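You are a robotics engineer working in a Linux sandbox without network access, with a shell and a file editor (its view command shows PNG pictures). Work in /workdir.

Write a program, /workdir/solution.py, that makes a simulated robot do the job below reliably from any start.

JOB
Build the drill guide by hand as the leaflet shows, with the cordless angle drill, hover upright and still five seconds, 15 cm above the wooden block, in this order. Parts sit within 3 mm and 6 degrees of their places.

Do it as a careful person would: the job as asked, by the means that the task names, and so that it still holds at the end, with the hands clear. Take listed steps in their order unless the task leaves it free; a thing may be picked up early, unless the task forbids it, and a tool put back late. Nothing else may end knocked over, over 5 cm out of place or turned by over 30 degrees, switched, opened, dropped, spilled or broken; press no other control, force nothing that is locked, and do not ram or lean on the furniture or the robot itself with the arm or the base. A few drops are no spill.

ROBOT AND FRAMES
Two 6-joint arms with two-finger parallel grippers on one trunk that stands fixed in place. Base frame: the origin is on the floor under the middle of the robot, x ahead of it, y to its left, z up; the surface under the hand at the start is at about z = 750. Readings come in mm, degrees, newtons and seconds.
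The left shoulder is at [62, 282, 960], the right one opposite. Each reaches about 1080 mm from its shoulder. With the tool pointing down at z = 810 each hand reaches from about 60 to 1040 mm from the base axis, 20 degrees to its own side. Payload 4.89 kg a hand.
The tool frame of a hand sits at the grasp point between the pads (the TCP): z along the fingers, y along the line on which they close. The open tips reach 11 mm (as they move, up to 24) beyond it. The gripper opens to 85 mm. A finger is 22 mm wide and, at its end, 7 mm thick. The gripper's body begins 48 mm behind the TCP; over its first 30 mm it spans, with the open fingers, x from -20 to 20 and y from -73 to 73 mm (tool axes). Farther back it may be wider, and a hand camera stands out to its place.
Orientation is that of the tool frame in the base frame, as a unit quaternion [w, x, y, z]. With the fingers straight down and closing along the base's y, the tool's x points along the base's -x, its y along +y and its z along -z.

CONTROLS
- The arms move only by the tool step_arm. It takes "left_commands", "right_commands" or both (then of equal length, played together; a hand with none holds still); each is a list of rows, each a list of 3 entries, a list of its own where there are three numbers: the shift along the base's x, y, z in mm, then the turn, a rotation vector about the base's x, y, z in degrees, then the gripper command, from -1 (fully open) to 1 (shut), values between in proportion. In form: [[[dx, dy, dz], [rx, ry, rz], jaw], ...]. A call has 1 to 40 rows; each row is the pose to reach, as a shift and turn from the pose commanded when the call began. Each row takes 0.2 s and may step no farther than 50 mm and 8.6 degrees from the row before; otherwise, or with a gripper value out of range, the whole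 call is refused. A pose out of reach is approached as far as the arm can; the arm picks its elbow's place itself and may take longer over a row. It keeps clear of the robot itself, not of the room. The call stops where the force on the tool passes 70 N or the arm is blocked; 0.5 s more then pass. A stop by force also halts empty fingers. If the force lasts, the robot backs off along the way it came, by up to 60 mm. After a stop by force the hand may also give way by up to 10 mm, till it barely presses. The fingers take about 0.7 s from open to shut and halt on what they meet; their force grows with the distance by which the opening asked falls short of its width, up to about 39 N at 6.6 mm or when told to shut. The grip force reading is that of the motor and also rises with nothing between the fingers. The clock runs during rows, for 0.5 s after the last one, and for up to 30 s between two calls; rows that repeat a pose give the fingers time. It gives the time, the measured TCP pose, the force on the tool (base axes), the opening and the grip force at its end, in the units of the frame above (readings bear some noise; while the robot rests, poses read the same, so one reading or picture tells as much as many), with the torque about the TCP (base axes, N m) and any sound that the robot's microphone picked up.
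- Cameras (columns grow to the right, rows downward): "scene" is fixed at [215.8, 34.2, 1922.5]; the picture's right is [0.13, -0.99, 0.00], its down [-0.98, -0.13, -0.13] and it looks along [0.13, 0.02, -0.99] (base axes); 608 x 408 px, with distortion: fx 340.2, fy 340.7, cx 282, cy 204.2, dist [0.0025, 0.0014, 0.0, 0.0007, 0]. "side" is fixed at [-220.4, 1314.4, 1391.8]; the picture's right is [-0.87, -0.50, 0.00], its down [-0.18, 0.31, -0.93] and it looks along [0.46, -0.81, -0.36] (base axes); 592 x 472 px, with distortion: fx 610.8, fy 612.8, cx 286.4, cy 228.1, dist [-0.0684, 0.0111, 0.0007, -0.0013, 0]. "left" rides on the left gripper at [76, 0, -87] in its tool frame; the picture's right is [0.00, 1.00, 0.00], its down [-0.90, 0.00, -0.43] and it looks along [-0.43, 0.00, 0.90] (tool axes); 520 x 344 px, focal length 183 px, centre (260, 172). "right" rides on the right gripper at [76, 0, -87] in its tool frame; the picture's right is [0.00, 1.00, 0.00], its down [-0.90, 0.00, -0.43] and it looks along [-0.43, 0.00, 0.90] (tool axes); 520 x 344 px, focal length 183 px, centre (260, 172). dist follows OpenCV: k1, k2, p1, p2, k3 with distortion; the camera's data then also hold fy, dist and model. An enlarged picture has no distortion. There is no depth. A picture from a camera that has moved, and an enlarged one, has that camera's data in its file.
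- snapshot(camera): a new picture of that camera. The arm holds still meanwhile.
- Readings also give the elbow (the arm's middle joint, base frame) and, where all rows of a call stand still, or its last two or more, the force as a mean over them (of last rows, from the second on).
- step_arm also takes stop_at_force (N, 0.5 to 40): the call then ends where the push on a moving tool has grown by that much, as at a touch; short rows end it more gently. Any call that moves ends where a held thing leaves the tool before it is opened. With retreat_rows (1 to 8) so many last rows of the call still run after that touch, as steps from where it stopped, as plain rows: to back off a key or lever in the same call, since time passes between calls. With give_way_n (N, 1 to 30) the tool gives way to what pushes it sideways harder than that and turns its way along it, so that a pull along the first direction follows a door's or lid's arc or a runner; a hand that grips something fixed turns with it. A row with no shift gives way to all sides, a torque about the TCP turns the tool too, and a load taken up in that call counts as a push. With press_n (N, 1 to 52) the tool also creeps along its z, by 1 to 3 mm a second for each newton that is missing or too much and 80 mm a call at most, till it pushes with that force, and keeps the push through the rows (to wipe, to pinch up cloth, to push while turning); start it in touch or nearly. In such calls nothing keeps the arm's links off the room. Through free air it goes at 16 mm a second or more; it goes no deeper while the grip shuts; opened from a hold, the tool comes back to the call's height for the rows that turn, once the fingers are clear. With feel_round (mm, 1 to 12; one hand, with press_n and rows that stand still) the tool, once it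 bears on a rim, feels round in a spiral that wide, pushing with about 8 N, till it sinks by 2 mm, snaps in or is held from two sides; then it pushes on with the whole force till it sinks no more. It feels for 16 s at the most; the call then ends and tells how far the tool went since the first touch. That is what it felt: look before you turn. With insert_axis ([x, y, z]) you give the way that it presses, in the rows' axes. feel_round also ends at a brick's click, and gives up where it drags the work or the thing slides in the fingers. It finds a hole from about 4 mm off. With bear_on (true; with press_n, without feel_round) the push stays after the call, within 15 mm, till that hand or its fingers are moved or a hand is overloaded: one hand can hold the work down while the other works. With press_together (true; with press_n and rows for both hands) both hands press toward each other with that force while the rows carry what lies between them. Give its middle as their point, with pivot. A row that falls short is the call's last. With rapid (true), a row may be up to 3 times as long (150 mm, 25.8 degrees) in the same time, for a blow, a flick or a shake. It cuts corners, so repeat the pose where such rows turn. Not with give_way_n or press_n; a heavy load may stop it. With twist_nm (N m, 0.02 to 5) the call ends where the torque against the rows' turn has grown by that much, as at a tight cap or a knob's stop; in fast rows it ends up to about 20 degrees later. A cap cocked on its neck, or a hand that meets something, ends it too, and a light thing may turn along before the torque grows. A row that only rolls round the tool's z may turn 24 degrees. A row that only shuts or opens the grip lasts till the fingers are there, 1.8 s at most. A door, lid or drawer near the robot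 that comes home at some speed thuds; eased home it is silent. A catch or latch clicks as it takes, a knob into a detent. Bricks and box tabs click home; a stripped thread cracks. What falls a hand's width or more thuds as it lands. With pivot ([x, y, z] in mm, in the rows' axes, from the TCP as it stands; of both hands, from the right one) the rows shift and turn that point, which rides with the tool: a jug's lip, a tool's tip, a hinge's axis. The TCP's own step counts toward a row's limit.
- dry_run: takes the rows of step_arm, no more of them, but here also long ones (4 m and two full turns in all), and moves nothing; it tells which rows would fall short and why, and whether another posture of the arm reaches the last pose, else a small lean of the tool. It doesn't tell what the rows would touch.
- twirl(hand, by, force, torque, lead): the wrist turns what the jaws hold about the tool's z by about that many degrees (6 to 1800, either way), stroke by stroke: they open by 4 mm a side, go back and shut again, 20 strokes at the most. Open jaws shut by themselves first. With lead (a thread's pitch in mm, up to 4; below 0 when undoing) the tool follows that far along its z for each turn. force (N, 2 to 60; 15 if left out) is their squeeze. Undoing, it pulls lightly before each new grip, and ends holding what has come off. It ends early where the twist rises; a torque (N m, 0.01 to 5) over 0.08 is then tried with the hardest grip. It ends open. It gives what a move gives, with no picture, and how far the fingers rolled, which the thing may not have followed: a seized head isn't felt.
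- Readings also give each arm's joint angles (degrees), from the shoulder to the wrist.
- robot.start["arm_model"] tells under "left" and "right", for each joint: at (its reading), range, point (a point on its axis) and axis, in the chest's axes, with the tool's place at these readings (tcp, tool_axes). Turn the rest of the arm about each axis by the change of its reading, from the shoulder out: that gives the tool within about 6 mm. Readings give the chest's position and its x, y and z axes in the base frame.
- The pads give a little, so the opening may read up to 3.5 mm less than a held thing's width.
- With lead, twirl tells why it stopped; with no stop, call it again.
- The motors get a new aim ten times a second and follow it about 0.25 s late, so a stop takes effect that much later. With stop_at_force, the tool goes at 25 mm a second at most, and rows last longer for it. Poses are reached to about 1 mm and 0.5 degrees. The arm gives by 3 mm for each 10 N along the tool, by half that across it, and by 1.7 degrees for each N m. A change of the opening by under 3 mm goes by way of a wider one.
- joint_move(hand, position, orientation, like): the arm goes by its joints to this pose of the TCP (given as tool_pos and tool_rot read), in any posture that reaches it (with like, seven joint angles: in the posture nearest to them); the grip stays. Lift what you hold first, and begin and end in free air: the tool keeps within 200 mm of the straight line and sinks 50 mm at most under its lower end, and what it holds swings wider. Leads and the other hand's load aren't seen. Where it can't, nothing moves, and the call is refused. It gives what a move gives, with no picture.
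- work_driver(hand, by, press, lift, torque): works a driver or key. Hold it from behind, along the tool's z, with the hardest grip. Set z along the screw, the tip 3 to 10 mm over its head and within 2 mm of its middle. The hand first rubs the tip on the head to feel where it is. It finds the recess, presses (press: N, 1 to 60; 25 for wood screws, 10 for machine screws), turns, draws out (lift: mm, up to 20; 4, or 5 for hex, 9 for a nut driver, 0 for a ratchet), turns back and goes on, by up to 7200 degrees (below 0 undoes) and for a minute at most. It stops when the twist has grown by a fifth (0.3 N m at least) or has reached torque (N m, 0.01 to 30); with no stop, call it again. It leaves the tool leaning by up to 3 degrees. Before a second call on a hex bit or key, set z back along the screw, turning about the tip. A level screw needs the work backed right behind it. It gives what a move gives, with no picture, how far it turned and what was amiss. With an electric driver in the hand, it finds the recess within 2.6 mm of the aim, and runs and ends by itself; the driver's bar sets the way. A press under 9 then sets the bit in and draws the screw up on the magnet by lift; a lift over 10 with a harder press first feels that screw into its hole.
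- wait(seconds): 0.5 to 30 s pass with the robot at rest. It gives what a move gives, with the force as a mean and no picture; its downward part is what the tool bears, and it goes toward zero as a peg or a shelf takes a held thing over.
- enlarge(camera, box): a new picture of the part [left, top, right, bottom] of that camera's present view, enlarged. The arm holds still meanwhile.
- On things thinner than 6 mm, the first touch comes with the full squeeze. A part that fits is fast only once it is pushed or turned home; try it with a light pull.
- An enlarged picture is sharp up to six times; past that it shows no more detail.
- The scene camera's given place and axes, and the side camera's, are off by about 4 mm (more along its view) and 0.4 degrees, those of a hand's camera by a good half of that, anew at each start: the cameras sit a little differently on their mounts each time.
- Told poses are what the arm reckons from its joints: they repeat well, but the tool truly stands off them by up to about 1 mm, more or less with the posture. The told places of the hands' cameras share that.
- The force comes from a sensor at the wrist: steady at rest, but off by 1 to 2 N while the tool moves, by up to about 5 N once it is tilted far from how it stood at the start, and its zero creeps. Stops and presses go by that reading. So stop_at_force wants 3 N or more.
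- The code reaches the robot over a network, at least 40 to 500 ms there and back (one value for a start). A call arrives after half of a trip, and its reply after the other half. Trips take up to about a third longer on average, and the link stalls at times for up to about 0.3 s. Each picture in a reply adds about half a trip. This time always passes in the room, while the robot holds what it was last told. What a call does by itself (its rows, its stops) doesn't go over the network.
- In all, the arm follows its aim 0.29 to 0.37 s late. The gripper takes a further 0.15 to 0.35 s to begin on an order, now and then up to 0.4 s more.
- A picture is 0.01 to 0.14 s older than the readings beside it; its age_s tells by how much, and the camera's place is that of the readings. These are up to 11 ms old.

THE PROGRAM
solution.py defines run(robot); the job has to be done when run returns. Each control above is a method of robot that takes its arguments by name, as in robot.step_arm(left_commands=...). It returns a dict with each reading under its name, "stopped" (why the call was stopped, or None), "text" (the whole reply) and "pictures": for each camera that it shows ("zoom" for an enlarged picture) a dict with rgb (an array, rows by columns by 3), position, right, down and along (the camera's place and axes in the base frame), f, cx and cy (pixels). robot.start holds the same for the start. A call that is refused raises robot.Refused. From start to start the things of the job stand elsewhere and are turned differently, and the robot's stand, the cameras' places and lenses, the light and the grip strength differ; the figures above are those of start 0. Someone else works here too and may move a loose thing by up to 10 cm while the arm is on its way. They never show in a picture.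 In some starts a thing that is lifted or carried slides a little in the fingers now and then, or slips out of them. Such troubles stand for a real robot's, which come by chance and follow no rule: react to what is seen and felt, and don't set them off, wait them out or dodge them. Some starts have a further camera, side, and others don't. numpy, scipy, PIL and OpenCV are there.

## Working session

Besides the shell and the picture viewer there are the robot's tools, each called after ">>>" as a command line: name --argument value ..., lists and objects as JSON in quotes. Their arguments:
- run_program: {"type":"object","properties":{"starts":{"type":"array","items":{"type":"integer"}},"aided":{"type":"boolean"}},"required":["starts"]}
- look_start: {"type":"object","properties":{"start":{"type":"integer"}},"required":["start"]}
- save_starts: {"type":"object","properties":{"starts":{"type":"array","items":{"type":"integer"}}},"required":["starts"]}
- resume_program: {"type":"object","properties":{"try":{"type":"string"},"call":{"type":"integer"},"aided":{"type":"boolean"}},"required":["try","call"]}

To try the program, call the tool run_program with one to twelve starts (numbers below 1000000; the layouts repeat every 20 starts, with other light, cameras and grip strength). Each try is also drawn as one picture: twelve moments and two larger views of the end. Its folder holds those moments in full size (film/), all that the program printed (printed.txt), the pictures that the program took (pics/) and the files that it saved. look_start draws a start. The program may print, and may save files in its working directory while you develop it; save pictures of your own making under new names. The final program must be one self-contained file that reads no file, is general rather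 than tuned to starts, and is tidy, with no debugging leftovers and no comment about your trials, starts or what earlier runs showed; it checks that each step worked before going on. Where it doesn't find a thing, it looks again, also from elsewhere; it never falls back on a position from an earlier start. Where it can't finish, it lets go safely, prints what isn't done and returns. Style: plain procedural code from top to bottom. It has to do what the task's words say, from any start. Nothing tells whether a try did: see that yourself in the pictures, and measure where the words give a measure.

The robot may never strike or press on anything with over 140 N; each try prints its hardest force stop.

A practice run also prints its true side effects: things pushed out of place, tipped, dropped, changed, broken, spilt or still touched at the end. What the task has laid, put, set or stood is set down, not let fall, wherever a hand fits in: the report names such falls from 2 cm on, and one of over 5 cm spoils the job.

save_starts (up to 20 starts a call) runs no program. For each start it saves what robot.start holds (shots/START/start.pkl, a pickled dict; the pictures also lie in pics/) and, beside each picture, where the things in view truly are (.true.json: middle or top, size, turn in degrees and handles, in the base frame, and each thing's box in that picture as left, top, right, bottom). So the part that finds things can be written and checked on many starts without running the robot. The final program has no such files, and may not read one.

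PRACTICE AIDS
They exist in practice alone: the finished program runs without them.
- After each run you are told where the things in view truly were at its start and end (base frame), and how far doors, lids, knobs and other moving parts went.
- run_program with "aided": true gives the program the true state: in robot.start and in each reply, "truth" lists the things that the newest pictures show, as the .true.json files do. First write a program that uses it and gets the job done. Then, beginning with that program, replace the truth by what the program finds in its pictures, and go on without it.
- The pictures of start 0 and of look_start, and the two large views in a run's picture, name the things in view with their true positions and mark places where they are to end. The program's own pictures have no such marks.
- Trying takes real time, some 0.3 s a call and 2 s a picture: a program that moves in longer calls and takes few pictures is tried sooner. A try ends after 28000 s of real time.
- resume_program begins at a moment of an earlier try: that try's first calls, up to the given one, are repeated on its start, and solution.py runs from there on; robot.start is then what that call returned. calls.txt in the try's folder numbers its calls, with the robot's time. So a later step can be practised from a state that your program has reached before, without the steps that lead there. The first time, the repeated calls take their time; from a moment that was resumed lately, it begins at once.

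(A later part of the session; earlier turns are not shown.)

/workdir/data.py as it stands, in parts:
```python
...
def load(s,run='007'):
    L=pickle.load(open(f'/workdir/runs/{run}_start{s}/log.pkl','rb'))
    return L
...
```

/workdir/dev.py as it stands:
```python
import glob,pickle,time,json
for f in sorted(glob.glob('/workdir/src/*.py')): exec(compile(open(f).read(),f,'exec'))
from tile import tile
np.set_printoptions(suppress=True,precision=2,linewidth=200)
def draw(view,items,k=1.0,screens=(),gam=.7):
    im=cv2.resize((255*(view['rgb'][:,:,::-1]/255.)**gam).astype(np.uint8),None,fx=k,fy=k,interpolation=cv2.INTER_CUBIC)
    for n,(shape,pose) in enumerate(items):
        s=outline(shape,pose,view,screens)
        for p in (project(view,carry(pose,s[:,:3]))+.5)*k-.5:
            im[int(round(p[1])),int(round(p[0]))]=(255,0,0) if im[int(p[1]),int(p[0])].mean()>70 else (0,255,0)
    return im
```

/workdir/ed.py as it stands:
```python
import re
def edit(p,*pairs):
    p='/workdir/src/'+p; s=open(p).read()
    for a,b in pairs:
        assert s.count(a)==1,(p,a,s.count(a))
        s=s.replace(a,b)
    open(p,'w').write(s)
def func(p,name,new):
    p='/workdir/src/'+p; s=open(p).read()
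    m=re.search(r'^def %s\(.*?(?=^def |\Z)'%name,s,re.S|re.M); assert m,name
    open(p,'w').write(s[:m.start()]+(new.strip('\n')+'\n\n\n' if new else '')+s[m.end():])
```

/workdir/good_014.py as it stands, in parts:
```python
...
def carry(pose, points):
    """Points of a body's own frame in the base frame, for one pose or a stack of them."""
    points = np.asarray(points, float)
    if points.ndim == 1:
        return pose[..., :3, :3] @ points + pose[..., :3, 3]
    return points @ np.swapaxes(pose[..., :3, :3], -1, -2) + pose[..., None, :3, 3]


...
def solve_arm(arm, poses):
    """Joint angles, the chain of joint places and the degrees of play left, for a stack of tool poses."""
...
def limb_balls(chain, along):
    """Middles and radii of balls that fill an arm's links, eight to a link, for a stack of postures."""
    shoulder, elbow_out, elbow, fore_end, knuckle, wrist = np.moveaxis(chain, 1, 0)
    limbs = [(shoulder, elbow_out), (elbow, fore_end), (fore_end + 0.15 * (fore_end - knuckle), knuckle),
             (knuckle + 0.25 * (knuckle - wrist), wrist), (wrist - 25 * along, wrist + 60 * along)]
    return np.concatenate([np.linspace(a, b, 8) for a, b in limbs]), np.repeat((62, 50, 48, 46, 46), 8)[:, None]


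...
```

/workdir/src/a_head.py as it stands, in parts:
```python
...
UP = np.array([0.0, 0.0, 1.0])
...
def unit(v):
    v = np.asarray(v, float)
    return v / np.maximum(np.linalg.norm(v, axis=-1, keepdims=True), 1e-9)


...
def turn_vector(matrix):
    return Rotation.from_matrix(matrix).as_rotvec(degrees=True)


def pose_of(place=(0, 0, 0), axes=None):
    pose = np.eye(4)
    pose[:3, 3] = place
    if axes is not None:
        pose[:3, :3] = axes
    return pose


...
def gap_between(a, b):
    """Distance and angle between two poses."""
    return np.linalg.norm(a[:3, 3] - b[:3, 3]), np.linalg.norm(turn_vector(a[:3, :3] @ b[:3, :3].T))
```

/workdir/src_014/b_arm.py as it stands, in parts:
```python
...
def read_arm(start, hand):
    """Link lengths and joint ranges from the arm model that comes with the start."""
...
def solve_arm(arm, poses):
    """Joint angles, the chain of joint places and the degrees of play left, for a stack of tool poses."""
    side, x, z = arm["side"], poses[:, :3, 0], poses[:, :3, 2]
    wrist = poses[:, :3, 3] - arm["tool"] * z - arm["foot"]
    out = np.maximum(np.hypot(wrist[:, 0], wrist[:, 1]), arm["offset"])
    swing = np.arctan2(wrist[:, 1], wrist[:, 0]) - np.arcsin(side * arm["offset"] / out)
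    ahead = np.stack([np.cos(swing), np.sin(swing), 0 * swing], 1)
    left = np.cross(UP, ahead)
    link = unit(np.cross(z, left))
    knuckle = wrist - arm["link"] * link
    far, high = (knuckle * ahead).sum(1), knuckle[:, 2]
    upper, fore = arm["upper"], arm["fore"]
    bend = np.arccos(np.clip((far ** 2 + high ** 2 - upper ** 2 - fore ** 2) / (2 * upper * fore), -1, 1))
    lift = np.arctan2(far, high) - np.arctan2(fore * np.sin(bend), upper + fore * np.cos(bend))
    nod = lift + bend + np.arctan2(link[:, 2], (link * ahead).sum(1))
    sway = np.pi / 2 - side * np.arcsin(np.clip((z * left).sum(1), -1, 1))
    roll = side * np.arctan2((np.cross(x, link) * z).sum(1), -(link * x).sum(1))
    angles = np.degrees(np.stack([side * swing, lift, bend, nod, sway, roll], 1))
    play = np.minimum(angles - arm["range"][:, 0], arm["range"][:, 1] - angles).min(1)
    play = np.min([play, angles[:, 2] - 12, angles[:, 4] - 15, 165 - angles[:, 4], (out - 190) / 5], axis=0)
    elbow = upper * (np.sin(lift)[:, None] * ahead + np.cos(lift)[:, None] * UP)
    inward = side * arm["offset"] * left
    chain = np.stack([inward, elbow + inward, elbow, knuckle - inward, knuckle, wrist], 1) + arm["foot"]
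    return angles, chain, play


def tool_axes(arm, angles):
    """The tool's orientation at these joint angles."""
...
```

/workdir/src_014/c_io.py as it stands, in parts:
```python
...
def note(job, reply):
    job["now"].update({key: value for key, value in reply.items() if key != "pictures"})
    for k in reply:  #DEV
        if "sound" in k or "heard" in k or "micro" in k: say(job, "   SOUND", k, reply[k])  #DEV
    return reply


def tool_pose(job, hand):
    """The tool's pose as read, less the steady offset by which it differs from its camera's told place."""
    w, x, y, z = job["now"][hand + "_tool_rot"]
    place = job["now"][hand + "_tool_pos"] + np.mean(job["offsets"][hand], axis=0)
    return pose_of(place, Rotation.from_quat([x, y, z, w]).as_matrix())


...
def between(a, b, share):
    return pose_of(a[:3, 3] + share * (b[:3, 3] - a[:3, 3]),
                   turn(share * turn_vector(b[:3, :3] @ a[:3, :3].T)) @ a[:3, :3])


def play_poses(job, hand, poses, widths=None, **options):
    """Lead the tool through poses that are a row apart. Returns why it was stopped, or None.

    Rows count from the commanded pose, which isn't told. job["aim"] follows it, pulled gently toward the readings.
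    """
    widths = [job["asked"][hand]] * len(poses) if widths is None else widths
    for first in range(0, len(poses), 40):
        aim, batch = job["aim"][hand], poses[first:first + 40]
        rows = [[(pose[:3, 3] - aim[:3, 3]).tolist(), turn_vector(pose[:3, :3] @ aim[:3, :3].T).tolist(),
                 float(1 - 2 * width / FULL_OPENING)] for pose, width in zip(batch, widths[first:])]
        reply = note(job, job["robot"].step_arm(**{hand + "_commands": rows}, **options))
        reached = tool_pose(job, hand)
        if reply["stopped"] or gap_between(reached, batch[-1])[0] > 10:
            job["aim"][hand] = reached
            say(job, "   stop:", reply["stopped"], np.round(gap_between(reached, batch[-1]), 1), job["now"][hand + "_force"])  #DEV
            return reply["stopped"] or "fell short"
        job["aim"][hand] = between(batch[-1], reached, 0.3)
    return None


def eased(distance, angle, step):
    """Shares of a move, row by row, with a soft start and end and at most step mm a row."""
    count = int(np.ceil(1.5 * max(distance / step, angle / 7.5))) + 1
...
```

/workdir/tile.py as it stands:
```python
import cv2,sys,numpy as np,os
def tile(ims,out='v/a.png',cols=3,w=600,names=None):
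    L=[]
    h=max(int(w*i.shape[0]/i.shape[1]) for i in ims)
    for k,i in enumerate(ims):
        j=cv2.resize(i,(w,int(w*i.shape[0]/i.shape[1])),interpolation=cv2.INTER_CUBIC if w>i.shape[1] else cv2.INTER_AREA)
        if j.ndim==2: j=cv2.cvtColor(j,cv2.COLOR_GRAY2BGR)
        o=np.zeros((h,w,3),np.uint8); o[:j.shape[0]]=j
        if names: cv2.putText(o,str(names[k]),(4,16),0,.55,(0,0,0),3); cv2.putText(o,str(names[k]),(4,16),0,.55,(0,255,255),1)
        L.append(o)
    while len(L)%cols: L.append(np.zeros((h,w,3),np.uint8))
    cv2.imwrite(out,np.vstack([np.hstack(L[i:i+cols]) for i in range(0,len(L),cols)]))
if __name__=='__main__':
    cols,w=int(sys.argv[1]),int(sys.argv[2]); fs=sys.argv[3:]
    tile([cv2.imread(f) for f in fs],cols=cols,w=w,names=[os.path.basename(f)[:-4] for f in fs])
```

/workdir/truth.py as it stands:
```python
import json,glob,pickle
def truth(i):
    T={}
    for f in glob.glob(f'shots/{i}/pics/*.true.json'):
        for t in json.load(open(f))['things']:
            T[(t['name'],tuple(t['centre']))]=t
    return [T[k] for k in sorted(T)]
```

>>> resume_program --try "021_start47" --call 80

```text
start 47: the program ran to its end; ended at 250 s after 2 calls; force stops 0; side effects: drill trigger is still touched; picture: runs/022_start47/film.png
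truly, at the start (base frame, mm): guide post middle [569.0, -184.0, 799.0], turned -144.0 degrees; guide post middle [498.0, -71.0, 799.0], turned 80.0 degrees; guide bar middle [337.0, -13.0, 784.0], turned 119.0 degrees; gold drill bushing middle [534.0, -16.0, 779.0], turned -21.0 degrees; black drill bushing middle [527.0, 110.0, 779.0], turned 16.0 degrees; gold drill bushing middle [669.0, -93.0, 779.0], turned 54.0 degrees; cordless angle drill middle [728.0, 12.0, 956.0], turned -65.0 degrees; wooden block middle [556.0, 208.0, 806.0], turned 90.0 degrees; gold drill bit middle [755.0, -45.0, 1074.0], turned -35.0 degrees; drill chuck middle [737.0, -6.0, 1074.0], turned to -0.0 degrees (shut 0.0, open 360.0); drill direction switch middle [725.0, 20.0, 974.0], slid to -0.0 (shut -5.0, open 5.0); drill trigger middle [730.0, 8.0, 941.0], slid to -0.0 (shut 0.0, open 7.0); bar clamp middle [424.0, 305.0, 681.0], turned 152.0 degrees; plywood sheet middle [582.0, -9.0, 756.0], turned 90.0 degrees; guide parts board middle [385.0, -60.0, 781.0], turned -90.0 degrees; two amp-hour battery pack middle [729.0, 10.0, 798.0], turned -65.0 degrees
truly, at the end (base frame, mm): guide post middle [569.0, -184.0, 799.0], turned -144.0 degrees; guide post middle [498.0, -71.0, 799.0], turned 80.0 degrees; guide bar middle [337.0, -13.0, 784.0], turned 119.0 degrees; gold drill bushing middle [534.0, -16.0, 779.0], turned -21.0 degrees; black drill bushing middle [527.0, 110.0, 779.0], turned 16.0 degrees; gold drill bushing middle [669.0, -93.0, 779.0], turned 54.0 degrees; cordless angle drill middle [622.0, 43.0, 1035.0], turned -44.0 degrees; wooden block middle [557.0, 208.0, 806.0], turned 90.0 degrees; drill trigger middle [623.0, 38.0, 1021.0], slid to -0.0 (shut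 0.0, open 7.0); drill direction switch middle [620.0, 52.0, 1053.0], slid to 0.0 (shut -5.0, open 5.0); two amp-hour battery pack middle [598.0, 13.0, 882.0], turned -44.0 degrees; drill chuck middle [657.0, 51.0, 1150.0], turned to 0.0 degrees (shut 0.0, open 360.0); gold drill bit middle [688.0, 21.0, 1150.0], turned -132.0 degrees; plywood sheet middle [582.0, -8.0, 756.0], turned 90.0 degrees; guide parts board middle [385.0, -60.0, 781.0], turned -90.0 degrees; bar clamp middle [424.0, 305.0, 681.0], turned 152.0 degrees
truly, parts that move: drill chuck turns from 0 (shut) to 360 (open) degrees: -0 at the start, -0 to -0 on the way, 0 at the end; drill direction switch slides from -5 (shut) to 5 (open) mm: -0 at the start, -0 to -0 on the way, 0 at the end; drill trigger slides from 0 (shut) to 7 (open) mm: -0 at the start, -0 to 0.2 on the way, -0 at the end; sliding clamp jaw slides from 0 (shut) to 135 (open) mm: 41.7 at the start, 41.7 to 41.7 on the way, 41.7 at the end; clamp pump lever turns from 0 (shut) to 19 (open) degrees: -0 at the start, -0 to -0 on the way, -0 at the end
time: 247.8
left_tool_pos: [601.0, 48.5, 977.5]
left_tool_rot: [0.499, -0.258, 0.807, 0.179]
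left_force: [3.0, -1.5, -13.8]
left_torque: [0.16, 0.44, 0.39]
left_grip_width: 50.8
left_gripper_force: 42.1
left_joint angles: [41.5, 33.1, 0.0, 100.4, 155.1, 152.0, 63.8]
left_elbow: [229.0, 261.0, 1315.9]
left hand out of reach, approached as far as the arm can: row 8 (row 8: the arm would meet the robot's body; short by 5.0 mm and 1.0 degrees)
right_tool_pos: [420.5, -499.7, 1241.8]
right_tool_rot: [0.0, -0.003, 0.982, 0.19]
right_force: [0.7, 0.5, -1.0]
right_torque: [0.02, 0.09, 0.01]
right_grip_width: 85.3
right_gripper_force: 0.0
right_joint angles: [-44.9, -12.9, 0.0, 85.1, 56.5, 74.7, -47.4]
right_elbow: [-2.1, -347.9, 1374.0]
left joints allow a turn about the tool's z of: [0.0, 0.0]
chest position: [0.2, 0.1, 959.9]
chest axes: [[1.0, 0.0, -0.0003], [0.0, 1.0, 0.0], [0.0003, 0.0, 1.0]]
DRY every row is in reach
time: 249.5
left_tool_pos: [601.0, 48.3, 995.6]
left_tool_rot: [0.499, -0.258, 0.807, 0.179]
left_force: [2.8, -2.3, -13.7]
left_torque: [0.21, 0.42, 0.44]
left_grip_width: 50.8
left_gripper_force: 41.7
left_joint angles: [41.5, 31.4, 0.0, 99.8, 152.9, 152.0, 63.8]
left_elbow: [221.0, 268.1, 1323.0]
left joints allow a turn about the tool's z of: [0.0, 0.0]
['stopped', 'text', 'time', 'left_tool_pos', 'left_tool_rot', 'left_force', 'left_torque', 'left_grip_width', 'left_gripper_force', 'left_joint angles', 'left_elbow', 'right_tool_pos', 'right_tool_rot', 'right_force', 'right_torque', 'right_grip_width', 'right_gripper_force', 'right_joint angles', 'right_elbow', "left joints allow a turn about the tool's z of", 'chest position', 'chest axes', 'pictures']
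```

```bash
cd /workdir && cat > solution.py <<'E'
def run(robot):
    def show(r): print("\n".join(l for l in r["text"].split("\n") if not l.startswith(("right","chest","left_torque","left_gripper"))))
    show(robot.start)
    for j in (1,-0.3,-1): print("DRY",j, robot.dry_run(left_commands=[[[0,0,0],[0,0,0],j]])["text"])
    for d in ([0,0,10],[0,0,-10],[0,10,0],[0,-10,0]): print("DRY",d, robot.dry_run(left_commands=[[d,[0,0,0],-1]])["text"])
    print([k for k in robot.dry_run(left_commands=[[[0,0,-30],[0,0,0],-1]]).items()])
    show(robot.step_arm(left_commands=[[[0,0,0],[0,0,0],-1]]*4))
E
```

```text
(no output)
```

>>> resume_program --try "021_start47" --call 85

```text
start 47: the program ran to its end; ended at 268 s after 9 calls; force stops 1, the hardest at 496 N; side effects: plywood is still touched; picture: runs/023_start47/film.png
truly, at the start (base frame, mm): guide post middle [569.0, -184.0, 799.0], turned -144.0 degrees; guide post middle [498.0, -71.0, 799.0], turned 80.0 degrees; guide bar middle [337.0, -13.0, 784.0], turned 119.0 degrees; gold drill bushing middle [534.0, -16.0, 779.0], turned -21.0 degrees; black drill bushing middle [527.0, 110.0, 779.0], turned 16.0 degrees; gold drill bushing middle [669.0, -93.0, 779.0], turned 54.0 degrees; cordless angle drill middle [728.0, 12.0, 956.0], turned -65.0 degrees; wooden block middle [556.0, 208.0, 806.0], turned 90.0 degrees; gold drill bit middle [755.0, -45.0, 1074.0], turned -35.0 degrees; drill chuck middle [737.0, -6.0, 1074.0], turned to -0.0 degrees (shut 0.0, open 360.0); drill direction switch middle [725.0, 20.0, 974.0], slid to -0.0 (shut -5.0, open 5.0); drill trigger middle [730.0, 8.0, 941.0], slid to -0.0 (shut 0.0, open 7.0); bar clamp middle [424.0, 305.0,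 681.0], turned 152.0 degrees; plywood sheet middle [582.0, -9.0, 756.0], turned 90.0 degrees; guide parts board middle [385.0, -60.0, 781.0], turned -90.0 degrees; two amp-hour battery pack middle [729.0, 10.0, 798.0], turned -65.0 degrees
truly, at the end (base frame, mm): guide post middle [569.0, -184.0, 799.0], turned -144.0 degrees; guide post middle [498.0, -71.0, 799.0], turned 80.0 degrees; guide bar middle [337.0, -13.0, 784.0], turned 119.0 degrees; gold drill bushing middle [534.0, -16.0, 779.0], turned -21.0 degrees; black drill bushing middle [527.0, 110.0, 779.0], turned 16.0 degrees; gold drill bushing middle [684.0, -114.0, 771.0], turned 40.0 degrees; cordless angle drill middle [839.0, 145.0, 966.0], turned -18.0 degrees; wooden block middle [556.0, 208.0, 806.0], turned 90.0 degrees; drill trigger middle [844.0, 140.0, 952.0], slid to -0.0 (shut 0.0, open 7.0); two amp-hour battery pack middle [851.0, 106.0, 814.0], turned -18.0 degrees; drill chuck middle [850.0, 167.0, 1083.0], turned to 0.0 degrees (shut 0.0, open 360.0); gold drill bit middle [891.0, 154.0, 1089.0], turned -76.0 degrees; plywood sheet middle [581.0, -8.0, 756.0], turned 90.0 degrees; masking tape strip middle [802.0, 409.0, 750.0], turned 170.0 degrees; masking tape strip middle [897.0, 446.0, 750.0], turned 83.0 degrees; guide parts board middle [385.0, -60.0, 781.0], turned -90.0 degrees
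truly, parts that move: drill chuck turns from 0 (shut) to 360 (open) degrees: -0 at the start, -0 to -0 on the way, 0 at the end; drill direction switch slides from -5 (shut) to 5 (open) mm: -0 at the start, -0 to -0 on the way, -0 at the end; drill trigger slides from 0 (shut) to 7 (open) mm: -0 at the start, -0 to 0.1 on the way, -0 at the end; sliding clamp jaw slides from 0 (shut) to 135 (open) mm: 41.7 at the start, 41.7 to 41.7 on the way, 41.7 at the end
time: 262.2
left_tool_pos: [602.1, 47.8, 908.8]
left_tool_rot: [0.501, -0.259, 0.807, 0.178]
left_force: [6.0, -5.8, 5.5]
left_grip_width: 56.8
left_joint angles: [41.4, 40.2, 0.0, 101.4, 163.4, 152.0, 63.9]
left_elbow: [261.0, 233.0, 1284.9]
left joints allow a turn about the tool's z of: [0.0, -110.0]
DRY 1 every row is in reach
DRY -0.3 every row is in reach
DRY -1 every row is in reach
DRY [0, 0, 10] every row is in reach
DRY [0, 0, -10] every row is in reach
DRY [0, 10, 0] every row is in reach
DRY [0, -10, 0] every row is in reach
[('stopped', None), ('text', 'every row is in reach'), ('every row is in reach', ''), ('pictures', {})]
time: 268.3
left_tool_pos: [746.4, 51.9, 867.1]
left_tool_rot: [0.638, -0.467, 0.587, 0.172]
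left_force: [369.4, -101.8, -35.9]
left_mean force: [9.89, -2.71, -5.1]
left_grip_width: 73.6
left_joint angles: [35.8, 63.1, 0.0, 69.1, 136.3, 172.6, 109.2]
left_elbow: [363.2, 192.0, 1152.9]
left joints allow a turn about the tool's z of: [0.0, -90.0]
stops so far: 1, the hardest at 496 N
stopped in row 1 (left hand): the force on the tool passed its limit at 496 N (the readings are from after the stop); the commanded pose is now the measured one
```

```bash
cd /workdir && cat > fk.py <<'E'
def fk(arm,a):
    side=arm['side']; sw,li,be,no=np.radians([side*a[0],a[1],a[2],a[3]])
    ah=np.array([np.cos(sw),np.sin(sw),0]); le=np.cross(UP,ah); R=tool_axes(arm,a)
    k=arm['upper']*(np.sin(li)*ah+np.cos(li)*UP)+arm['fore']*(np.sin(li+be)*ah+np.cos(li+be)*UP)+side*arm['offset']*le
    e=no-li-be
    return pose_of(arm['foot']+k+arm['link']*(np.cos(e)*ah+np.sin(e)*UP)+arm['tool']*R[:,2],R)
E
cat src/a_head.py src/b_arm.py fk.py > solution.py && cat >> solution.py <<'E'
import pickle
def run(robot):
    hand='left'; arm=read_arm(robot.start,hand); a0=np.delete(robot.start['left_joint angles'],2); p0=fk(arm,a0)
    print(p0[:3,3],robot.start['left_tool_pos']); out={}
    for nod in range(-30,241,15):
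        for roll in range(-165,166,30):
            b=np.array([-10,5,70,nod,60,roll]); c=b.copy(); c[4]=165
            b2=b.copy(); b2[4]=78
            A=np.r_[np.linspace(a0,b,11)[1:],np.linspace(b2,c,30)]
            rows=[[(p[:3,3]-p0[:3,3]).tolist(),turn_vector(p[:3,:3]@p0[:3,:3].T).tolist(),-1] for p in (fk(arm,a) for a in A)]
            try: t=robot.dry_run(left_commands=rows)['text']
            except robot.Refused as e: t='REF '+str(e)
            out[nod,roll]=(A,t)
    pickle.dump((arm,out),open('probe.pkl','wb'))
    for k in list(out)[100:104]: print(k,out[k][1][:400])
E
```

```text
(no output)
```

>>> run_program --starts '[47]' --aided true

```text
start 47: the program ran to its end; ended at 89 s after 228 calls; force stops 0; side effects: none; picture: runs/024_start47/film.png
truly, at the start (base frame, mm): guide post middle [569.0, -184.0, 799.0], turned -144.0 degrees; guide post middle [498.0, -71.0, 799.0], turned 80.0 degrees; guide bar middle [337.0, -13.0, 784.0], turned 119.0 degrees; gold drill bushing middle [534.0, -16.0, 779.0], turned -21.0 degrees; black drill bushing middle [527.0, 110.0, 779.0], turned 16.0 degrees; gold drill bushing middle [669.0, -93.0, 779.0], turned 54.0 degrees; cordless angle drill middle [728.0, 12.0, 956.0], turned -65.0 degrees; wooden block middle [556.0, 208.0, 806.0], turned 90.0 degrees; gold drill bit middle [755.0, -45.0, 1074.0], turned -35.0 degrees; drill chuck middle [737.0, -6.0, 1074.0], turned to -0.0 degrees (shut 0.0, open 360.0); drill direction switch middle [725.0, 20.0, 974.0], slid to -0.0 (shut -5.0, open 5.0); drill trigger middle [730.0, 8.0, 941.0], slid to -0.0 (shut 0.0, open 7.0); bar clamp middle [424.0, 305.0, 681.0], turned 152.0 degrees; plywood sheet middle [582.0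, -9.0, 756.0], turned 90.0 degrees; guide parts board middle [385.0, -60.0, 781.0], turned -90.0 degrees; two amp-hour battery pack middle [729.0, 10.0, 798.0], turned -65.0 degrees
truly, at the end (base frame, mm): guide post middle [569.0, -184.0, 799.0], turned -144.0 degrees; guide post middle [498.0, -71.0, 799.0], turned 80.0 degrees; guide bar middle [337.0, -13.0, 784.0], turned 119.0 degrees; gold drill bushing middle [534.0, -16.0, 779.0], turned -21.0 degrees; black drill bushing middle [527.0, 110.0, 779.0], turned 16.0 degrees; gold drill bushing middle [669.0, -93.0, 779.0], turned 54.0 degrees; cordless angle drill middle [728.0, 12.0, 956.0], turned -65.0 degrees; wooden block middle [556.0, 208.0, 806.0], turned 90.0 degrees; gold drill bit middle [755.0, -45.0, 1074.0], turned -35.0 degrees; drill chuck middle [737.0, -6.0, 1074.0], turned to -0.0 degrees (shut 0.0, open 360.0); drill direction switch middle [725.0, 20.0, 974.0], slid to -0.0 (shut -5.0, open 5.0); drill trigger middle [730.0, 8.0, 941.0], slid to -0.0 (shut 0.0, open 7.0); bar clamp middle [424.0, 305.0, 681.0], turned 152.0 degrees; plywood sheet middle [582.0, -9.0, 756.0], turned 90.0 degrees; guide parts board middle [385.0, -60.0, 781.0], turned -90.0 degrees; two amp-hour battery pack middle [729.0, 10.0, 798.0], turned -65.0 degrees
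truly, parts that move: drill chuck turns from 0 (shut) to 360 (open) degrees: -0 at the start, -0 to -0 on the way, -0 at the end; drill direction switch slides from -5 (shut) to 5 (open) mm: -0 at the start, -0 to -0 on the way, -0 at the end; drill trigger slides from 0 (shut) to 7 (open) mm: -0 at the start, -0 to -0 on the way, -0 at the end
[ 510.40978554  232.27453533 1132.77288349] [510.4, 232.0, 1132.2]
(90, -45) every row is in reach
(90, -15) every row is in reach
(90, 15) every row is in reach
(90, 45) left hand would fall short: row 35, 36, 37, 38, 39, 40 (row 35: the arm would meet the robot's body; short by 10.0 mm and 2.0 degrees; no clear posture reaches the last pose from here; it does with the tool turned by [-7.0, -4.0, -13.0] degrees about the base axes)
```

```bash
cd /workdir && cp good_014.py solution.py && cat > t48.py <<'E'
from dev import *
import re
exec(open('fk.py').read())
arm,out=pickle.load(open('runs/024_start47/probe.pkl','rb'))
def old(P):
    _,chain,play=solve_arm(arm,P); balls,radii=limb_balls(chain,P[:,:3,2])
    g=np.min([(np.linalg.norm(balls-carry(P,pt),axis=-1)-radii)[:16].min(0)-75 for pt in ((85,0,-100),(0,0,-30))],0)
    return np.minimum(g,play-4)
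S=[]
print('roll  ',' '.join('%7d'%r for r in range(-165,166,30)))
for nod in range(-30,241,15):
    line=[]
    for roll in range(-165,166,30):
        A,t=out[nod,roll]; P=np.array([fk(arm,a) for a in A])
        m=re.search(r'short: row ([\d, ]+)',t); bad=[int(x)-1 for x in m.group(1).replace(',',' ').split()] if m else []
        bad=[b for b in bad if b>=10]; g=old(P)[10:]
        line.append('%3s/%3s'%('%d'%A[bad[0],4] if bad else '-','%d'%A[10+np.argmax(g<0),4] if (g<0).any() else '-'))
        S+=[(A[i],P[i],i in bad) for i in range(10,(bad[0]+1) if bad else 40)]
    print('%6d'%nod,' '.join(line))
pickle.dump(S,open('v/S.pkl','wb'))
print(set(re.sub(r'[-\d.]+','',t[t.find('('):t.find(';')]) for _,t in out.values()))
E
python3 t48.py
```

```text
roll      -165    -135    -105     -75     -45     -15      15      45      75     105     135     165
   -30  96/ 93 105/ 78 111/ 78 105/ 78 102/ 78  96/ 93  96/ 93 105/ 93 111/ 93 105/ 93  78/ 93  78/ 93
   -15  99/ 96  99/ 96 108/ 78 111/ 78 117/ 78 105/ 87  99/ 96  99/ 96 108/ 96 111/ 96 117/ 96  78/ 96
     0 123/108 111/108 111/102 120/ 78 138/ 78   -/ 87   -/105 111/108 111/108 123/108 138/108  78/108
    15 132/162 138/162 135/162 144/ 90   -/ 84   -/ 93   -/111 138/129 135/150 147/162   -/162  78/162
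    30 147/162 153/162 150/162 156/108   -/ 93   -/ 99   -/117 150/141 150/162 156/162   -/162  78/162
    45   -/162 153/162 153/162 162/114   -/105   -/111   -/129 153/150 153/162 162/162   -/162  78/162
    60   -/162 153/162 153/162 165/114   -/111   -/117   -/135 153/156 153/162 165/162   -/162   -/162
    75   -/162 150/162 153/162 162/114   -/111   -/120   -/138 150/156 153/162 162/162   -/162   -/162
    90   -/162 150/162 150/162 162/114   -/111   -/120   -/138 150/156 150/162 162/162   -/162 129/162
   105   -/162 147/162 150/162 159/114   -/111   -/120   -/138 150/156 150/162 159/162   -/162 111/162
   120   -/162 147/162 150/162 159/114   -/111   -/120   -/138 147/156 150/162 159/162 165/162 105/162
   135   -/162 147/162 147/162 159/114   -/111   -/120   -/138 147/156 150/162 159/162 150/162  99/162
   150   -/162 147/162 147/162 159/114   -/111   -/120   -/138 147/156 150/162 159/162 135/162  99/162
   165  78/162 147/162 150/162 159/114   -/111   -/120   -/138 147/156 150/162 156/162 126/162  96/162
   180  78/162 150/162 150/162 159/114   -/111   -/120   -/138 150/156 150/162 144/162 120/162  96/162
   195  78/162 153/162 150/150 162/114   -/111   -/120   -/138 153/156 150/162 132/162 111/162  93/162
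   210  81/162  78/162 153/141 162/114   -/111   -/120 162/138 153/156 141/162 120/162 105/162  93/162
   225  84/162  78/153  78/132 165/114   -/111   -/120 156/138 147/156 123/162 111/162 102/162  93/162
   240  87/159  84/138  78/126  78/114   -/111 159/120 150/138 120/156 108/162 102/162  96/162  93/162
{'(row : joint  at its end ( is at the shoulder)', '', "(row : the arm would meet the robot's body", "(row : the arm can't take that pose from this posture"}
```

```bash
cd /workdir && cat > t49.py <<'E'
from dev import *
import re
exec(open('fk.py').read())
arm,out=pickle.load(open('runs/024_start47/probe.pkl','rb'))
B=[];OKP=[]
for (nod,roll),(A,t) in out.items():
    m=re.search(r"\(row (\d+): the arm would meet",t)
    if m and int(m.group(1))>11: B.append(A[int(m.group(1))-1])
B=np.array(B); P=np.array([fk(arm,a) for a in B]); print(len(B))
_,chain,play=solve_arm(arm,P); balls,radii=limb_balls(chain,P[:,:3,2])
res=[]
for y in (30,45,60,73):
  for z in (-80,-60,-40,-20,0):
    for n in (16,24):
      g=np.min([(np.linalg.norm(balls-carry(P,(0,s*y,z)),axis=-1)-radii)[:n].min(0) for s in (-1,1)],0)
      res.append((np.subtract(*np.percentile(g,[90,10])),y,z,n,np.percentile(g,[0,10,50,90,97,100]).round()))
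for r in sorted(res,key=lambda r:r[0])[:8]: print(r)
_,y,z,n,_=min(res,key=lambda r:r[0])
g=np.min([(np.linalg.norm(balls-carry(P,(0,s*y,z)),axis=-1)-radii)[:n].min(0) for s in (-1,1)],0)
for i in np.argsort(-g)[:14]: print(B[i,3:],g[i].round())
E
python3 t49.py; python3 - <<'E'
import glob,pickle
exec(open('/workdir/dev.py').read())
S=[]
for f in glob.glob('/workdir/runs/018*/log.pkl')+glob.glob('/workdir/runs/017*/log.pkl'):
    D=pickle.load(open(f,'rb'))
    for v in D['log']:
        a=solve_arm(D['arm'][v['hand']],v['tool'][None])[0][0]; S.append((a[4],a[3],a[5],v['tag'],f[14:-8]))
S.sort(key=lambda s:-s[0]); print(len(S))
for s in S[:14]: print(np.round(s[:3]),s[3:])
S.sort(key=lambda s:s[1])
for s in S[:5]: print(np.round(s[:3]),s[3:])
S.sort(key=lambda s:s[0])
for s in S[:5]: print(np.round(s[:3]),s[3:])
E
```

```text
112
(np.float64(13.043642878920426), 60, -80, 16, array([ 7., 22., 28., 35., 46., 49.]))
(np.float64(13.82957626977715), 45, -80, 16, array([13., 30., 38., 44., 45., 47.]))
(np.float64(14.238872119311708), 60, -80, 24, array([ 7., 20., 28., 35., 46., 49.]))
(np.float64(14.254927865436557), 45, -80, 24, array([13., 30., 38., 44., 45., 47.]))
(np.float64(15.335891415657883), 30, -80, 16, array([20., 38., 48., 53., 57., 58.]))
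(np.float64(15.335891415657883), 30, -80, 24, array([20., 38., 48., 53., 57., 58.]))
(np.float64(22.712678189828004), 73, -80, 16, array([-2.,  9., 22., 32., 50., 57.]))
(np.float64(22.726071748912794), 73, -80, 24, array([-2.,  9., 19., 32., 50., 57.]))
[-15. 117. -45.] 49.0
[-15. 117. 135.] 49.0
[-30. 105. 105.] 49.0
[-30. 105. -75.] 49.0
[-15. 111. 105.] 41.0
[-15. 111. -75.] 41.0
[ 150.  147. -105.] 37.0
[ 135.  147. -105.] 37.0
[135. 159. -75.] 35.0
[135. 159. 105.] 35.0
[180. 159. -75.] 35.0
[120. 159. 105.] 35.0
[165. 159. -75.] 35.0
[120. 159. -75.] 35.0
1609
[150.  62. 151.] ('held gold bushing', '018_start64')
[147.  57. 156.] ('after gold bushing', '018_start64')
[144. 166.  54.] ('pre drill', '018_start114')
[144. 167.  53.] ('pre drill', '018_start114')
[144. 168.  53.] ('pre drill', '018_start74')
[144. 167.  54.] ('pre drill', '018_start74')
[144. 169.  52.] ('pre drill', '018_start116')
[144. 161.  52.] ('pre drill', '018_start64')
[144. 164.  52.] ('held drill', '018_start74')
[143. 176.  48.] ('pre drill', '018_start82')
[142. 168.  48.] ('held drill', '018_start114')
[142. 169.  48.] ('held drill', '018_start74')
[142. 174.  48.] ('held drill', '018_start74')
[142. 177.  47.] ('pre drill', '018_start82')
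[  37.   38. -143.] ('round 135 250', '017_start56')
[  37.   38. -143.] ('round 135 250', '017_start56')
[  37.   38. -143.] ('round 135 250', '017_start56')
[82. 48. -1.] ('spot black bushing', '018_start80')
[82. 48. -1.] ('spot gold bushing', '018_start80')
[  37.   38. -143.] ('round 135 250', '017_start56')
[  37.   38. -143.] ('round 135 250', '017_start56')
[  37.   38. -143.] ('round 135 250', '017_start56')
[ 40. 194. 136.] ('after gold bushing', '018_start91')
[ 44. 194. 142.] ('held gold bushing', '018_start91')
```

```bash
cd /workdir && cat src/a_head.py src/b_arm.py fk.py > solution.py && cat >> solution.py <<'E'
import pickle
def run(robot):
    out={}; arms={}
    for hand,nods in (('left',(30,60,100,140,160,180,200)),('right',(60,160))):
      arm=arms[hand]=read_arm(robot.start,hand); a0=np.delete(robot.start[hand+'_joint angles'],2); p0=fk(arm,a0)
      for nod in nods:
        for roll in range(10,125,10):
            b=np.array([-10,5,70,nod,100,roll]); c=b.copy(); c[4]=163
            b2=b.copy(); b2[4]=134
            A=np.r_[np.linspace(a0,b,11)[1:],np.linspace(b2,c,30)]; rows=[]; last=np.zeros(3)
            for a in A:
                p=fk(arm,a); v=turn_vector(p[:3,:3]@p0[:3,:3].T); last=min((v,v-360*unit(v)),key=lambda w:np.linalg.norm(w-last))
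                rows.append([(p[:3,3]-p0[:3,3]).tolist(),last.tolist(),-1])
            try: t=robot.dry_run(**{hand+'_commands':rows})['text']
            except robot.Refused as e: t='REF '+str(e)
            out[hand,nod,roll]=(A,t)
    pickle.dump((arms,out),open('probe.pkl','wb'))
E
```

```text
(no output)
```

>>> run_program --starts '[47]' --aided true

```text
start 47: the program ran to its end; ended at 42 s after 108 calls; force stops 0; side effects: none; picture: runs/025_start47/film.png
truly, at the start (base frame, mm): guide post middle [569.0, -184.0, 799.0], turned -144.0 degrees; guide post middle [498.0, -71.0, 799.0], turned 80.0 degrees; guide bar middle [337.0, -13.0, 784.0], turned 119.0 degrees; gold drill bushing middle [534.0, -16.0, 779.0], turned -21.0 degrees; black drill bushing middle [527.0, 110.0, 779.0], turned 16.0 degrees; gold drill bushing middle [669.0, -93.0, 779.0], turned 54.0 degrees; cordless angle drill middle [728.0, 12.0, 956.0], turned -65.0 degrees; wooden block middle [556.0, 208.0, 806.0], turned 90.0 degrees; gold drill bit middle [755.0, -45.0, 1074.0], turned -35.0 degrees; drill chuck middle [737.0, -6.0, 1074.0], turned to -0.0 degrees (shut 0.0, open 360.0); drill direction switch middle [725.0, 20.0, 974.0], slid to -0.0 (shut -5.0, open 5.0); drill trigger middle [730.0, 8.0, 941.0], slid to -0.0 (shut 0.0, open 7.0); bar clamp middle [424.0, 305.0, 681.0], turned 152.0 degrees; plywood sheet middle [582.0, -9.0, 756.0], turned 90.0 degrees; guide parts board middle [385.0, -60.0, 781.0], turned -90.0 degrees; two amp-hour battery pack middle [729.0, 10.0, 798.0], turned -65.0 degrees
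truly, at the end (base frame, mm): guide post middle [569.0, -184.0, 799.0], turned -144.0 degrees; guide post middle [498.0, -71.0, 799.0], turned 80.0 degrees; guide bar middle [337.0, -13.0, 784.0], turned 119.0 degrees; gold drill bushing middle [534.0, -16.0, 779.0], turned -21.0 degrees; black drill bushing middle [527.0, 110.0, 779.0], turned 16.0 degrees; gold drill bushing middle [669.0, -93.0, 779.0], turned 54.0 degrees; cordless angle drill middle [728.0, 12.0, 956.0], turned -65.0 degrees; wooden block middle [556.0, 208.0, 806.0], turned 90.0 degrees; gold drill bit middle [755.0, -45.0, 1074.0], turned -35.0 degrees; drill chuck middle [737.0, -6.0, 1074.0], turned to -0.0 degrees (shut 0.0, open 360.0); drill direction switch middle [725.0, 20.0, 974.0], slid to -0.0 (shut -5.0, open 5.0); drill trigger middle [730.0, 8.0, 941.0], slid to -0.0 (shut 0.0, open 7.0); bar clamp middle [424.0, 305.0, 681.0], turned 152.0 degrees; plywood sheet middle [582.0, -9.0, 756.0], turned 90.0 degrees; guide parts board middle [385.0, -60.0, 781.0], turned -90.0 degrees; two amp-hour battery pack middle [729.0, 10.0, 798.0], turned -65.0 degrees
truly, parts that move: drill chuck turns from 0 (shut) to 360 (open) degrees: -0 at the start, -0 to -0 on the way, -0 at the end; drill direction switch slides from -5 (shut) to 5 (open) mm: -0 at the start, -0 to -0 on the way, -0 at the end; drill trigger slides from 0 (shut) to 7 (open) mm: -0 at the start, -0 to -0 on the way, -0 at the end
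```

```bash
cd /workdir && cp good_014.py solution.py && cat > t50.py <<'E'
from dev import *
import re
exec(open('fk.py').read())
arms,out=pickle.load(open('runs/025_start47/probe.pkl','rb'))
B=[];last=None
for (hand,nod,roll),(A,t) in out.items():
    m=re.search(r"\(row (\d+): ",t)
    if last!=(hand,nod): print('\n%5s %3d'%(hand,nod),end=' '); last=(hand,nod)
    print('%4s'%(('%d'%A[int(m.group(1))-1,4]+('' if 'meet' in t else '?')) if m else '-'),end=' ')
    if m and 'meet' in t and hand=='left': B.append(A[int(m.group(1))-1])
arm=arms['left']
B=np.array(B); P=np.array([fk(arm,a) for a in B]); print(len(B))
_,chain,play=solve_arm(arm,P); balls,radii=limb_balls(chain,P[:,:3,2])
res=[]
for x,y,z in itertools.product((0,10,20),(30,38,45,52,60,73),(-110,-100,-90,-80,-70,-60)):
      g=np.min([(np.linalg.norm(balls-carry(P,(u*x,s*y,z)),axis=-1)-radii)[:16].min(0) for s in (-1,1) for u in (-1,1)],0)
      res.append((np.subtract(*np.percentile(g,[100,10])).round(1),x,y,z,np.percentile(g,[0,10,50,90,100]).round()))
for r in sorted(res,key=lambda r:r[0])[:6]+sorted([r for r in res if r[1]==0],key=lambda r:r[0])[:4]: print(r)
E
python3 t50.py; cat kk.sh; cat kin.py
```

```text
 left  30    -    -  159  153  149  148  149  148  150  153  159    - 
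 left  60    -    -  154  152  152  152  152  154  157  161    -    - 
 left 100    -    -  151  148  148  148  148  151  154  158  162    - 
 left 140    -    -  151  147  147  147  147  149  152  156  160    - 
 left 160    -    -  155  148  147  148  147  149  152  156  161    - 
 left 180    -    -    -  150  149  149  149  150  153  157  162    - 
 left 200    -    -  159  154  151  151  151  152  154  158  163    - 
right  60    -    -  154  152  152  152  152  154  157  161    -    - 
right 160    -    -  156  148  147  148  147  149  152  156  161    - 61
(np.float64(8.5), 10, 60, -90, array([14., 17., 21., 25., 25.]))
(np.float64(8.7), 0, 45, -90, array([30., 32., 37., 40., 41.]))
(np.float64(9.0), 0, 45, -100, array([27., 28., 33., 37., 37.]))
(np.float64(9.0), 10, 60, -80, array([19., 22., 26., 30., 31.]))
(np.float64(9.1), 0, 45, -80, array([34., 36., 40., 44., 45.]))
(np.float64(9.2), 10, 52, -100, array([15., 19., 24., 27., 28.]))
(np.float64(8.7), 0, 45, -90, array([30., 32., 37., 40., 41.]))
(np.float64(9.0), 0, 45, -100, array([27., 28., 33., 37., 37.]))
(np.float64(9.1), 0, 45, -80, array([34., 36., 40., 44., 45.]))
(np.float64(9.3), 0, 38, -90, array([34., 37., 42., 45., 46.]))
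#!/bin/bash
# kk.sh MODE first last
export OMP_NUM_THREADS=1 OPENBLAS_NUM_THREADS=1; cd /workdir
(timeout 560 python3 kin.py $1 $(seq $2 2 $3) > /tmp/k1 2>&1 &  timeout 560 python3 kin.py $1 $(seq $(($2+1)) 2 $3) > /tmp/k2 2>&1; wait); cat /tmp/k1 /tmp/k2 | tail -45 | sort -n -s
# kinematic planning test without pictures: kin.py MODE layouts...
import sys,glob,pickle,time,json
for f in sorted(glob.glob('/workdir/src/*.py')): exec(compile(open(f).read(),f,'exec'))
from truth import truth
class Fake:
    class Refused(Exception): pass
    def wait(s,seconds): return {}
def put(job,hand,p):
    job['aim'][hand]=p; x,y,z,w=Rotation.from_matrix(p[:3,:3]).as_quat()
    job['now'][hand+'_tool_rot']=[w,x,y,z]; job['now'][hand+'_tool_pos']=p[:3,3]-np.mean(job['offsets'][hand],axis=0)
def play_poses(job,hand,poses,widths=None,**o):
    last=job['aim'][hand]
    for p in poses:
        d,a=gap_between(p,last); assert d<50 and a<8.6,(d,a); last=p
    job['now']['time']+=.2*len(poses)+1
    put(job,hand,poses[-1])
    if widths is not None: job['now'][hand+'_grip_width']=widths[-1] if widths[-1] else [w for w in widths if w][-1]+5
    return None
def look(job,hand,points): return {'tool':tool_pose(job,hand)}
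def measure_held(job,hand): pass
def still_there(*a): return True
def sits_in_place(*a): return True
def fit_on_block(job,thing,view): return thing['pose']
_ml=measure_loose
def measure_loose(job,hand,thing):
    global CUR; CUR=thing; _ml(job,hand,thing)
def best_fit(*a): return CUR['pose'],1
def refine(kind,guess,*a): return guess,1
def lower_to_touch(job,hand,tool,f,b): put(job,hand,tool); return 0
def show_truth(*a): pass
def find_large_things(*a): pass
def survey(job): say(job,'views',len(overview(job)))
def calibrate(job,hand): job['levels'][hand]=762.
def setup(i,mode,seed):
    r=Fake(); r.start=pickle.load(open(f'/workdir/shots/{i}/start.pkl','rb')); job=new_job(r); T=truth(i); rng=np.random.default_rng(seed)
    job['things']=from_truth(T)
    sh=[t for t in T if 'plywood' in t['name'] or 'sheet' in t['name']]
    job['plywood']=flat_pose(*sh[0]['centre'][:2],762,sh[0]['yaw']) if sh else the(job,'drill')['pose']@np.linalg.inv(flat_pose(729.1,60.7,762,-65))@flat_pose(581,42,762,90); job['fence']=fence_round(job)
    if not any(t['kind']=='board' for t in job['things']): job['things'].append({'kind':'board','pose':the(job,'drill')['pose']@np.linalg.inv(flat_pose(729.1,60.7,762,-65))@flat_pose(385,-10,762,-90)})
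    for k in SLOTS:
        while sum(t['kind']==k for t in job['things'])<len(SLOTS[k]): job['things'].append({'kind':k,'pose':the(job,'drill')['pose']@np.linalg.inv(flat_pose(729.1,60.7,762,-65))@flat_pose(385,-10,762,-90),'t':{'tilt':0}}); job['things'][-1]['pose']=stopovers(job,k)[0][0]['pose']
    for t in job['things']:
        S=SHAPES[t['kind']]
        if 'profile' not in S: continue
        if t['t']['tilt']>45: t['pose']=stances(S,np.r_[t['t']['centre'][:2],762])[2+int(round((t['t']['yaw']-90)/10))%36]
        elif mode=='drop' and rng.random()<.5:
            for _ in range(99):
                place=np.r_[t['pose'][:2,3]+rng.uniform(-80,80,2),762]; p=stances(S,place)[rng.integers(2,38) if rng.random()<.85 or t['kind']=='post' else 1]
                if distance_to(others(job,t),carry(p,skin(S['solids'],5))).min()>0 and inside_sheet(job,place)>50: t['pose']=p; break
    job['fence']=fence_round(job)
    return job
if __name__=='__main__':
    mode=sys.argv[1]
    for a in sys.argv[2:]:
        s=int(a.rstrip('v')); job=setup(s%20,mode,s); t=time.time(); ATTEMPTS=2
        import io,contextlib
        with contextlib.redirect_stdout(io.StringIO()): work(job)
        L=job['now']['lines']
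        if a.endswith('v'): print('\n'.join(L))
        import re
        tk=[re.search(r'take (\w+).* (l|r)\w+ z.* w (\S+) gap (\S+) cost (\S+) to (.*)',l) for l in L if ' take ' in l]
        print(s,'cpu %.0f sim %.0f'%(time.time()-t,job['now']['time']),'OK' if job['hovered'] else 'FAIL',' '.join(m[1][:3]+m[2].upper()+'%.1f'%float(m[5])+('>lie' if re.search('l(80|90)',m[6]) else '>stand' if 'l0.0' in m[6] and m[1]!='drill' else '') for m in tk),[l[6:60] for l in L if 'TROUBLE' in l or ('views' in l and l[-1]!='4')],sum('NO ROUTE' in l for l in L),flush=True)
```

```bash
cd /workdir && python3 - <<'E'
from ed import *
edit('b_arm.py',('''    play = np.min([play, angles[:, 2] - 12, angles[:, 4] - 15, 165 - angles[:, 4], (out - 190) / 5], axis=0)
''','''    fingers_at_forearm = np.minimum(157 - 9 * np.cos(2 * roll - 2), 109 + 1.3 * angles[:, 3])
    play = np.min([play, angles[:, 2] - 12, angles[:, 4] - 15, fingers_at_forearm - angles[:, 4], (out - 190) / 5], 0)
'''))
func('c_io.py','play_poses','''def play_poses(job, hand, poses, widths=None, **options):
    """Lead the tool through poses that are a row apart. Returns why it was stopped, or None.

    Rows count from the commanded pose, which isn't told. job["aim"] follows it, pulled gently toward the readings.
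    A call turns the tool by less than half a turn, so that its rotation vectors don't wrap round.
    """
    waiting = list(zip(poses, [job["asked"][hand]] * len(poses) if widths is None else widths))
    while waiting:
        aim, rows = job["aim"][hand], []
        while waiting and len(rows) < 40 and gap_between(waiting[0][0], aim)[1] < 170:
            pose, width = waiting.pop(0)
            rows.append([(pose[:3, 3] - aim[:3, 3]).tolist(), turn_vector(pose[:3, :3] @ aim[:3, :3].T).tolist(),
                         float(1 - 2 * width / FULL_OPENING)])
        reply = note(job, job["robot"].step_arm(**{hand + "_commands": rows}, **options))
        reached = tool_pose(job, hand)
        if reply["stopped"] or gap_between(reached, pose)[0] > 10:
            job["aim"][hand] = reached
            say(job, "   stop:", reply["stopped"], np.round(gap_between(reached, pose), 1), job["now"][hand + "_force"])  #DEV
            return reply["stopped"] or "fell short"
        job["aim"][hand] = between(pose, reached, 0.3)
    return None
''')
E
nproc; ./kk.sh plain 0 19
```

```text
2
0 cpu 33 sim 341 OK posR4.9 posR1.7 barL0.3 blaL1.8 golL1.1 golL1.2 driR2.6 ['#1 views 4 RSS 108'] 0
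1 cpu 31 sim 321 OK posL0.8 posL5.1 barL0.9 blaL0.9 golL1.0 golL2.7 driR2.7 ['#1 views 4 RSS 108'] 0
2 cpu 36 sim 355 OK posL2.0 posL6.6 barL1.5 blaL1.1 golL1.1 golL2.3 driR2.7 [] 0
3 cpu 27 sim 326 OK posL0.9 posL1.4 barL1.1 blaL1.8 golL2.7 golL2.9 driR2.6 [] 0
4 cpu 41 sim 399 OK posL0.9 posL1.3 barL0.9 blaR1.1 golR1.0 driR9.9 golL2.5 driR4.0 [] 0
5 cpu 37 sim 315 OK posL0.7 posL1.5 barL0.8 blaL1.8 golL1.1 golL2.4 driL2.6 [] 0
6 cpu 37 sim 411 OK posR15.6>lie posR5.1 posL0.8 barL1.1 blaL0.9 golL3.0 golL4.1 driR2.6 [] 0
7 cpu 32 sim 333 OK posL0.8 posL1.1 barL1.0 blaL2.2 golL1.0 golL2.5 driR2.6 [] 0
8 cpu 31 sim 356 OK posL0.9 posL1.2 barR7.1 blaR1.3 golR1.4 golL1.4 driR2.7 [] 0
9 cpu 31 sim 338 OK posL0.9 posL1.2 barL0.3 blaL1.0 golL1.6 golL2.9 driR2.6 [] 0
10 cpu 33 sim 329 OK posL0.8 posL2.1 barL0.3 blaL1.6 golL1.0 golL2.4 driR2.6 [] 0
11 cpu 32 sim 345 OK posL0.9 posL1.7 barL0.6 blaL2.2 golL7.5 golL1.1 driR2.7 [] 0
12 cpu 36 sim 349 OK posL1.0 posL1.3 barL0.5 blaL1.0 golL2.4 golL3.1 driR2.6 [] 0
13 cpu 38 sim 334 OK posL0.8 posL1.1 barL0.4 blaL2.5 golL1.0 golL3.3 driR2.8 [] 0
14 cpu 35 sim 331 OK posL0.8 posL0.9 barL2.3 blaL1.0 golL1.1 golL1.1 driR2.7 [] 0
15 cpu 37 sim 322 OK posL0.8 posL0.9 barL1.5 blaL5.1 golL1.1 golL2.3 driR2.6 [] 0
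16 cpu 37 sim 337 OK posL0.9 posL1.3 barL0.3 blaL1.0 golL1.0 golL2.5 driR2.7 [] 0
17 cpu 36 sim 338 OK posL0.8 posL1.7 barL0.9 blaL0.9 golL1.1 golL1.2 driR2.7 [] 0
18 cpu 27 sim 340 OK posL0.8 posL1.6 barL0.7 blaL0.9 golL2.6 golL3.9 driR2.6 [] 0
19 cpu 36 sim 332 OK posL0.8 posL0.9 barL0.3 blaR1.5 golR1.0 golR1.2 driR2.6 [] 0
```

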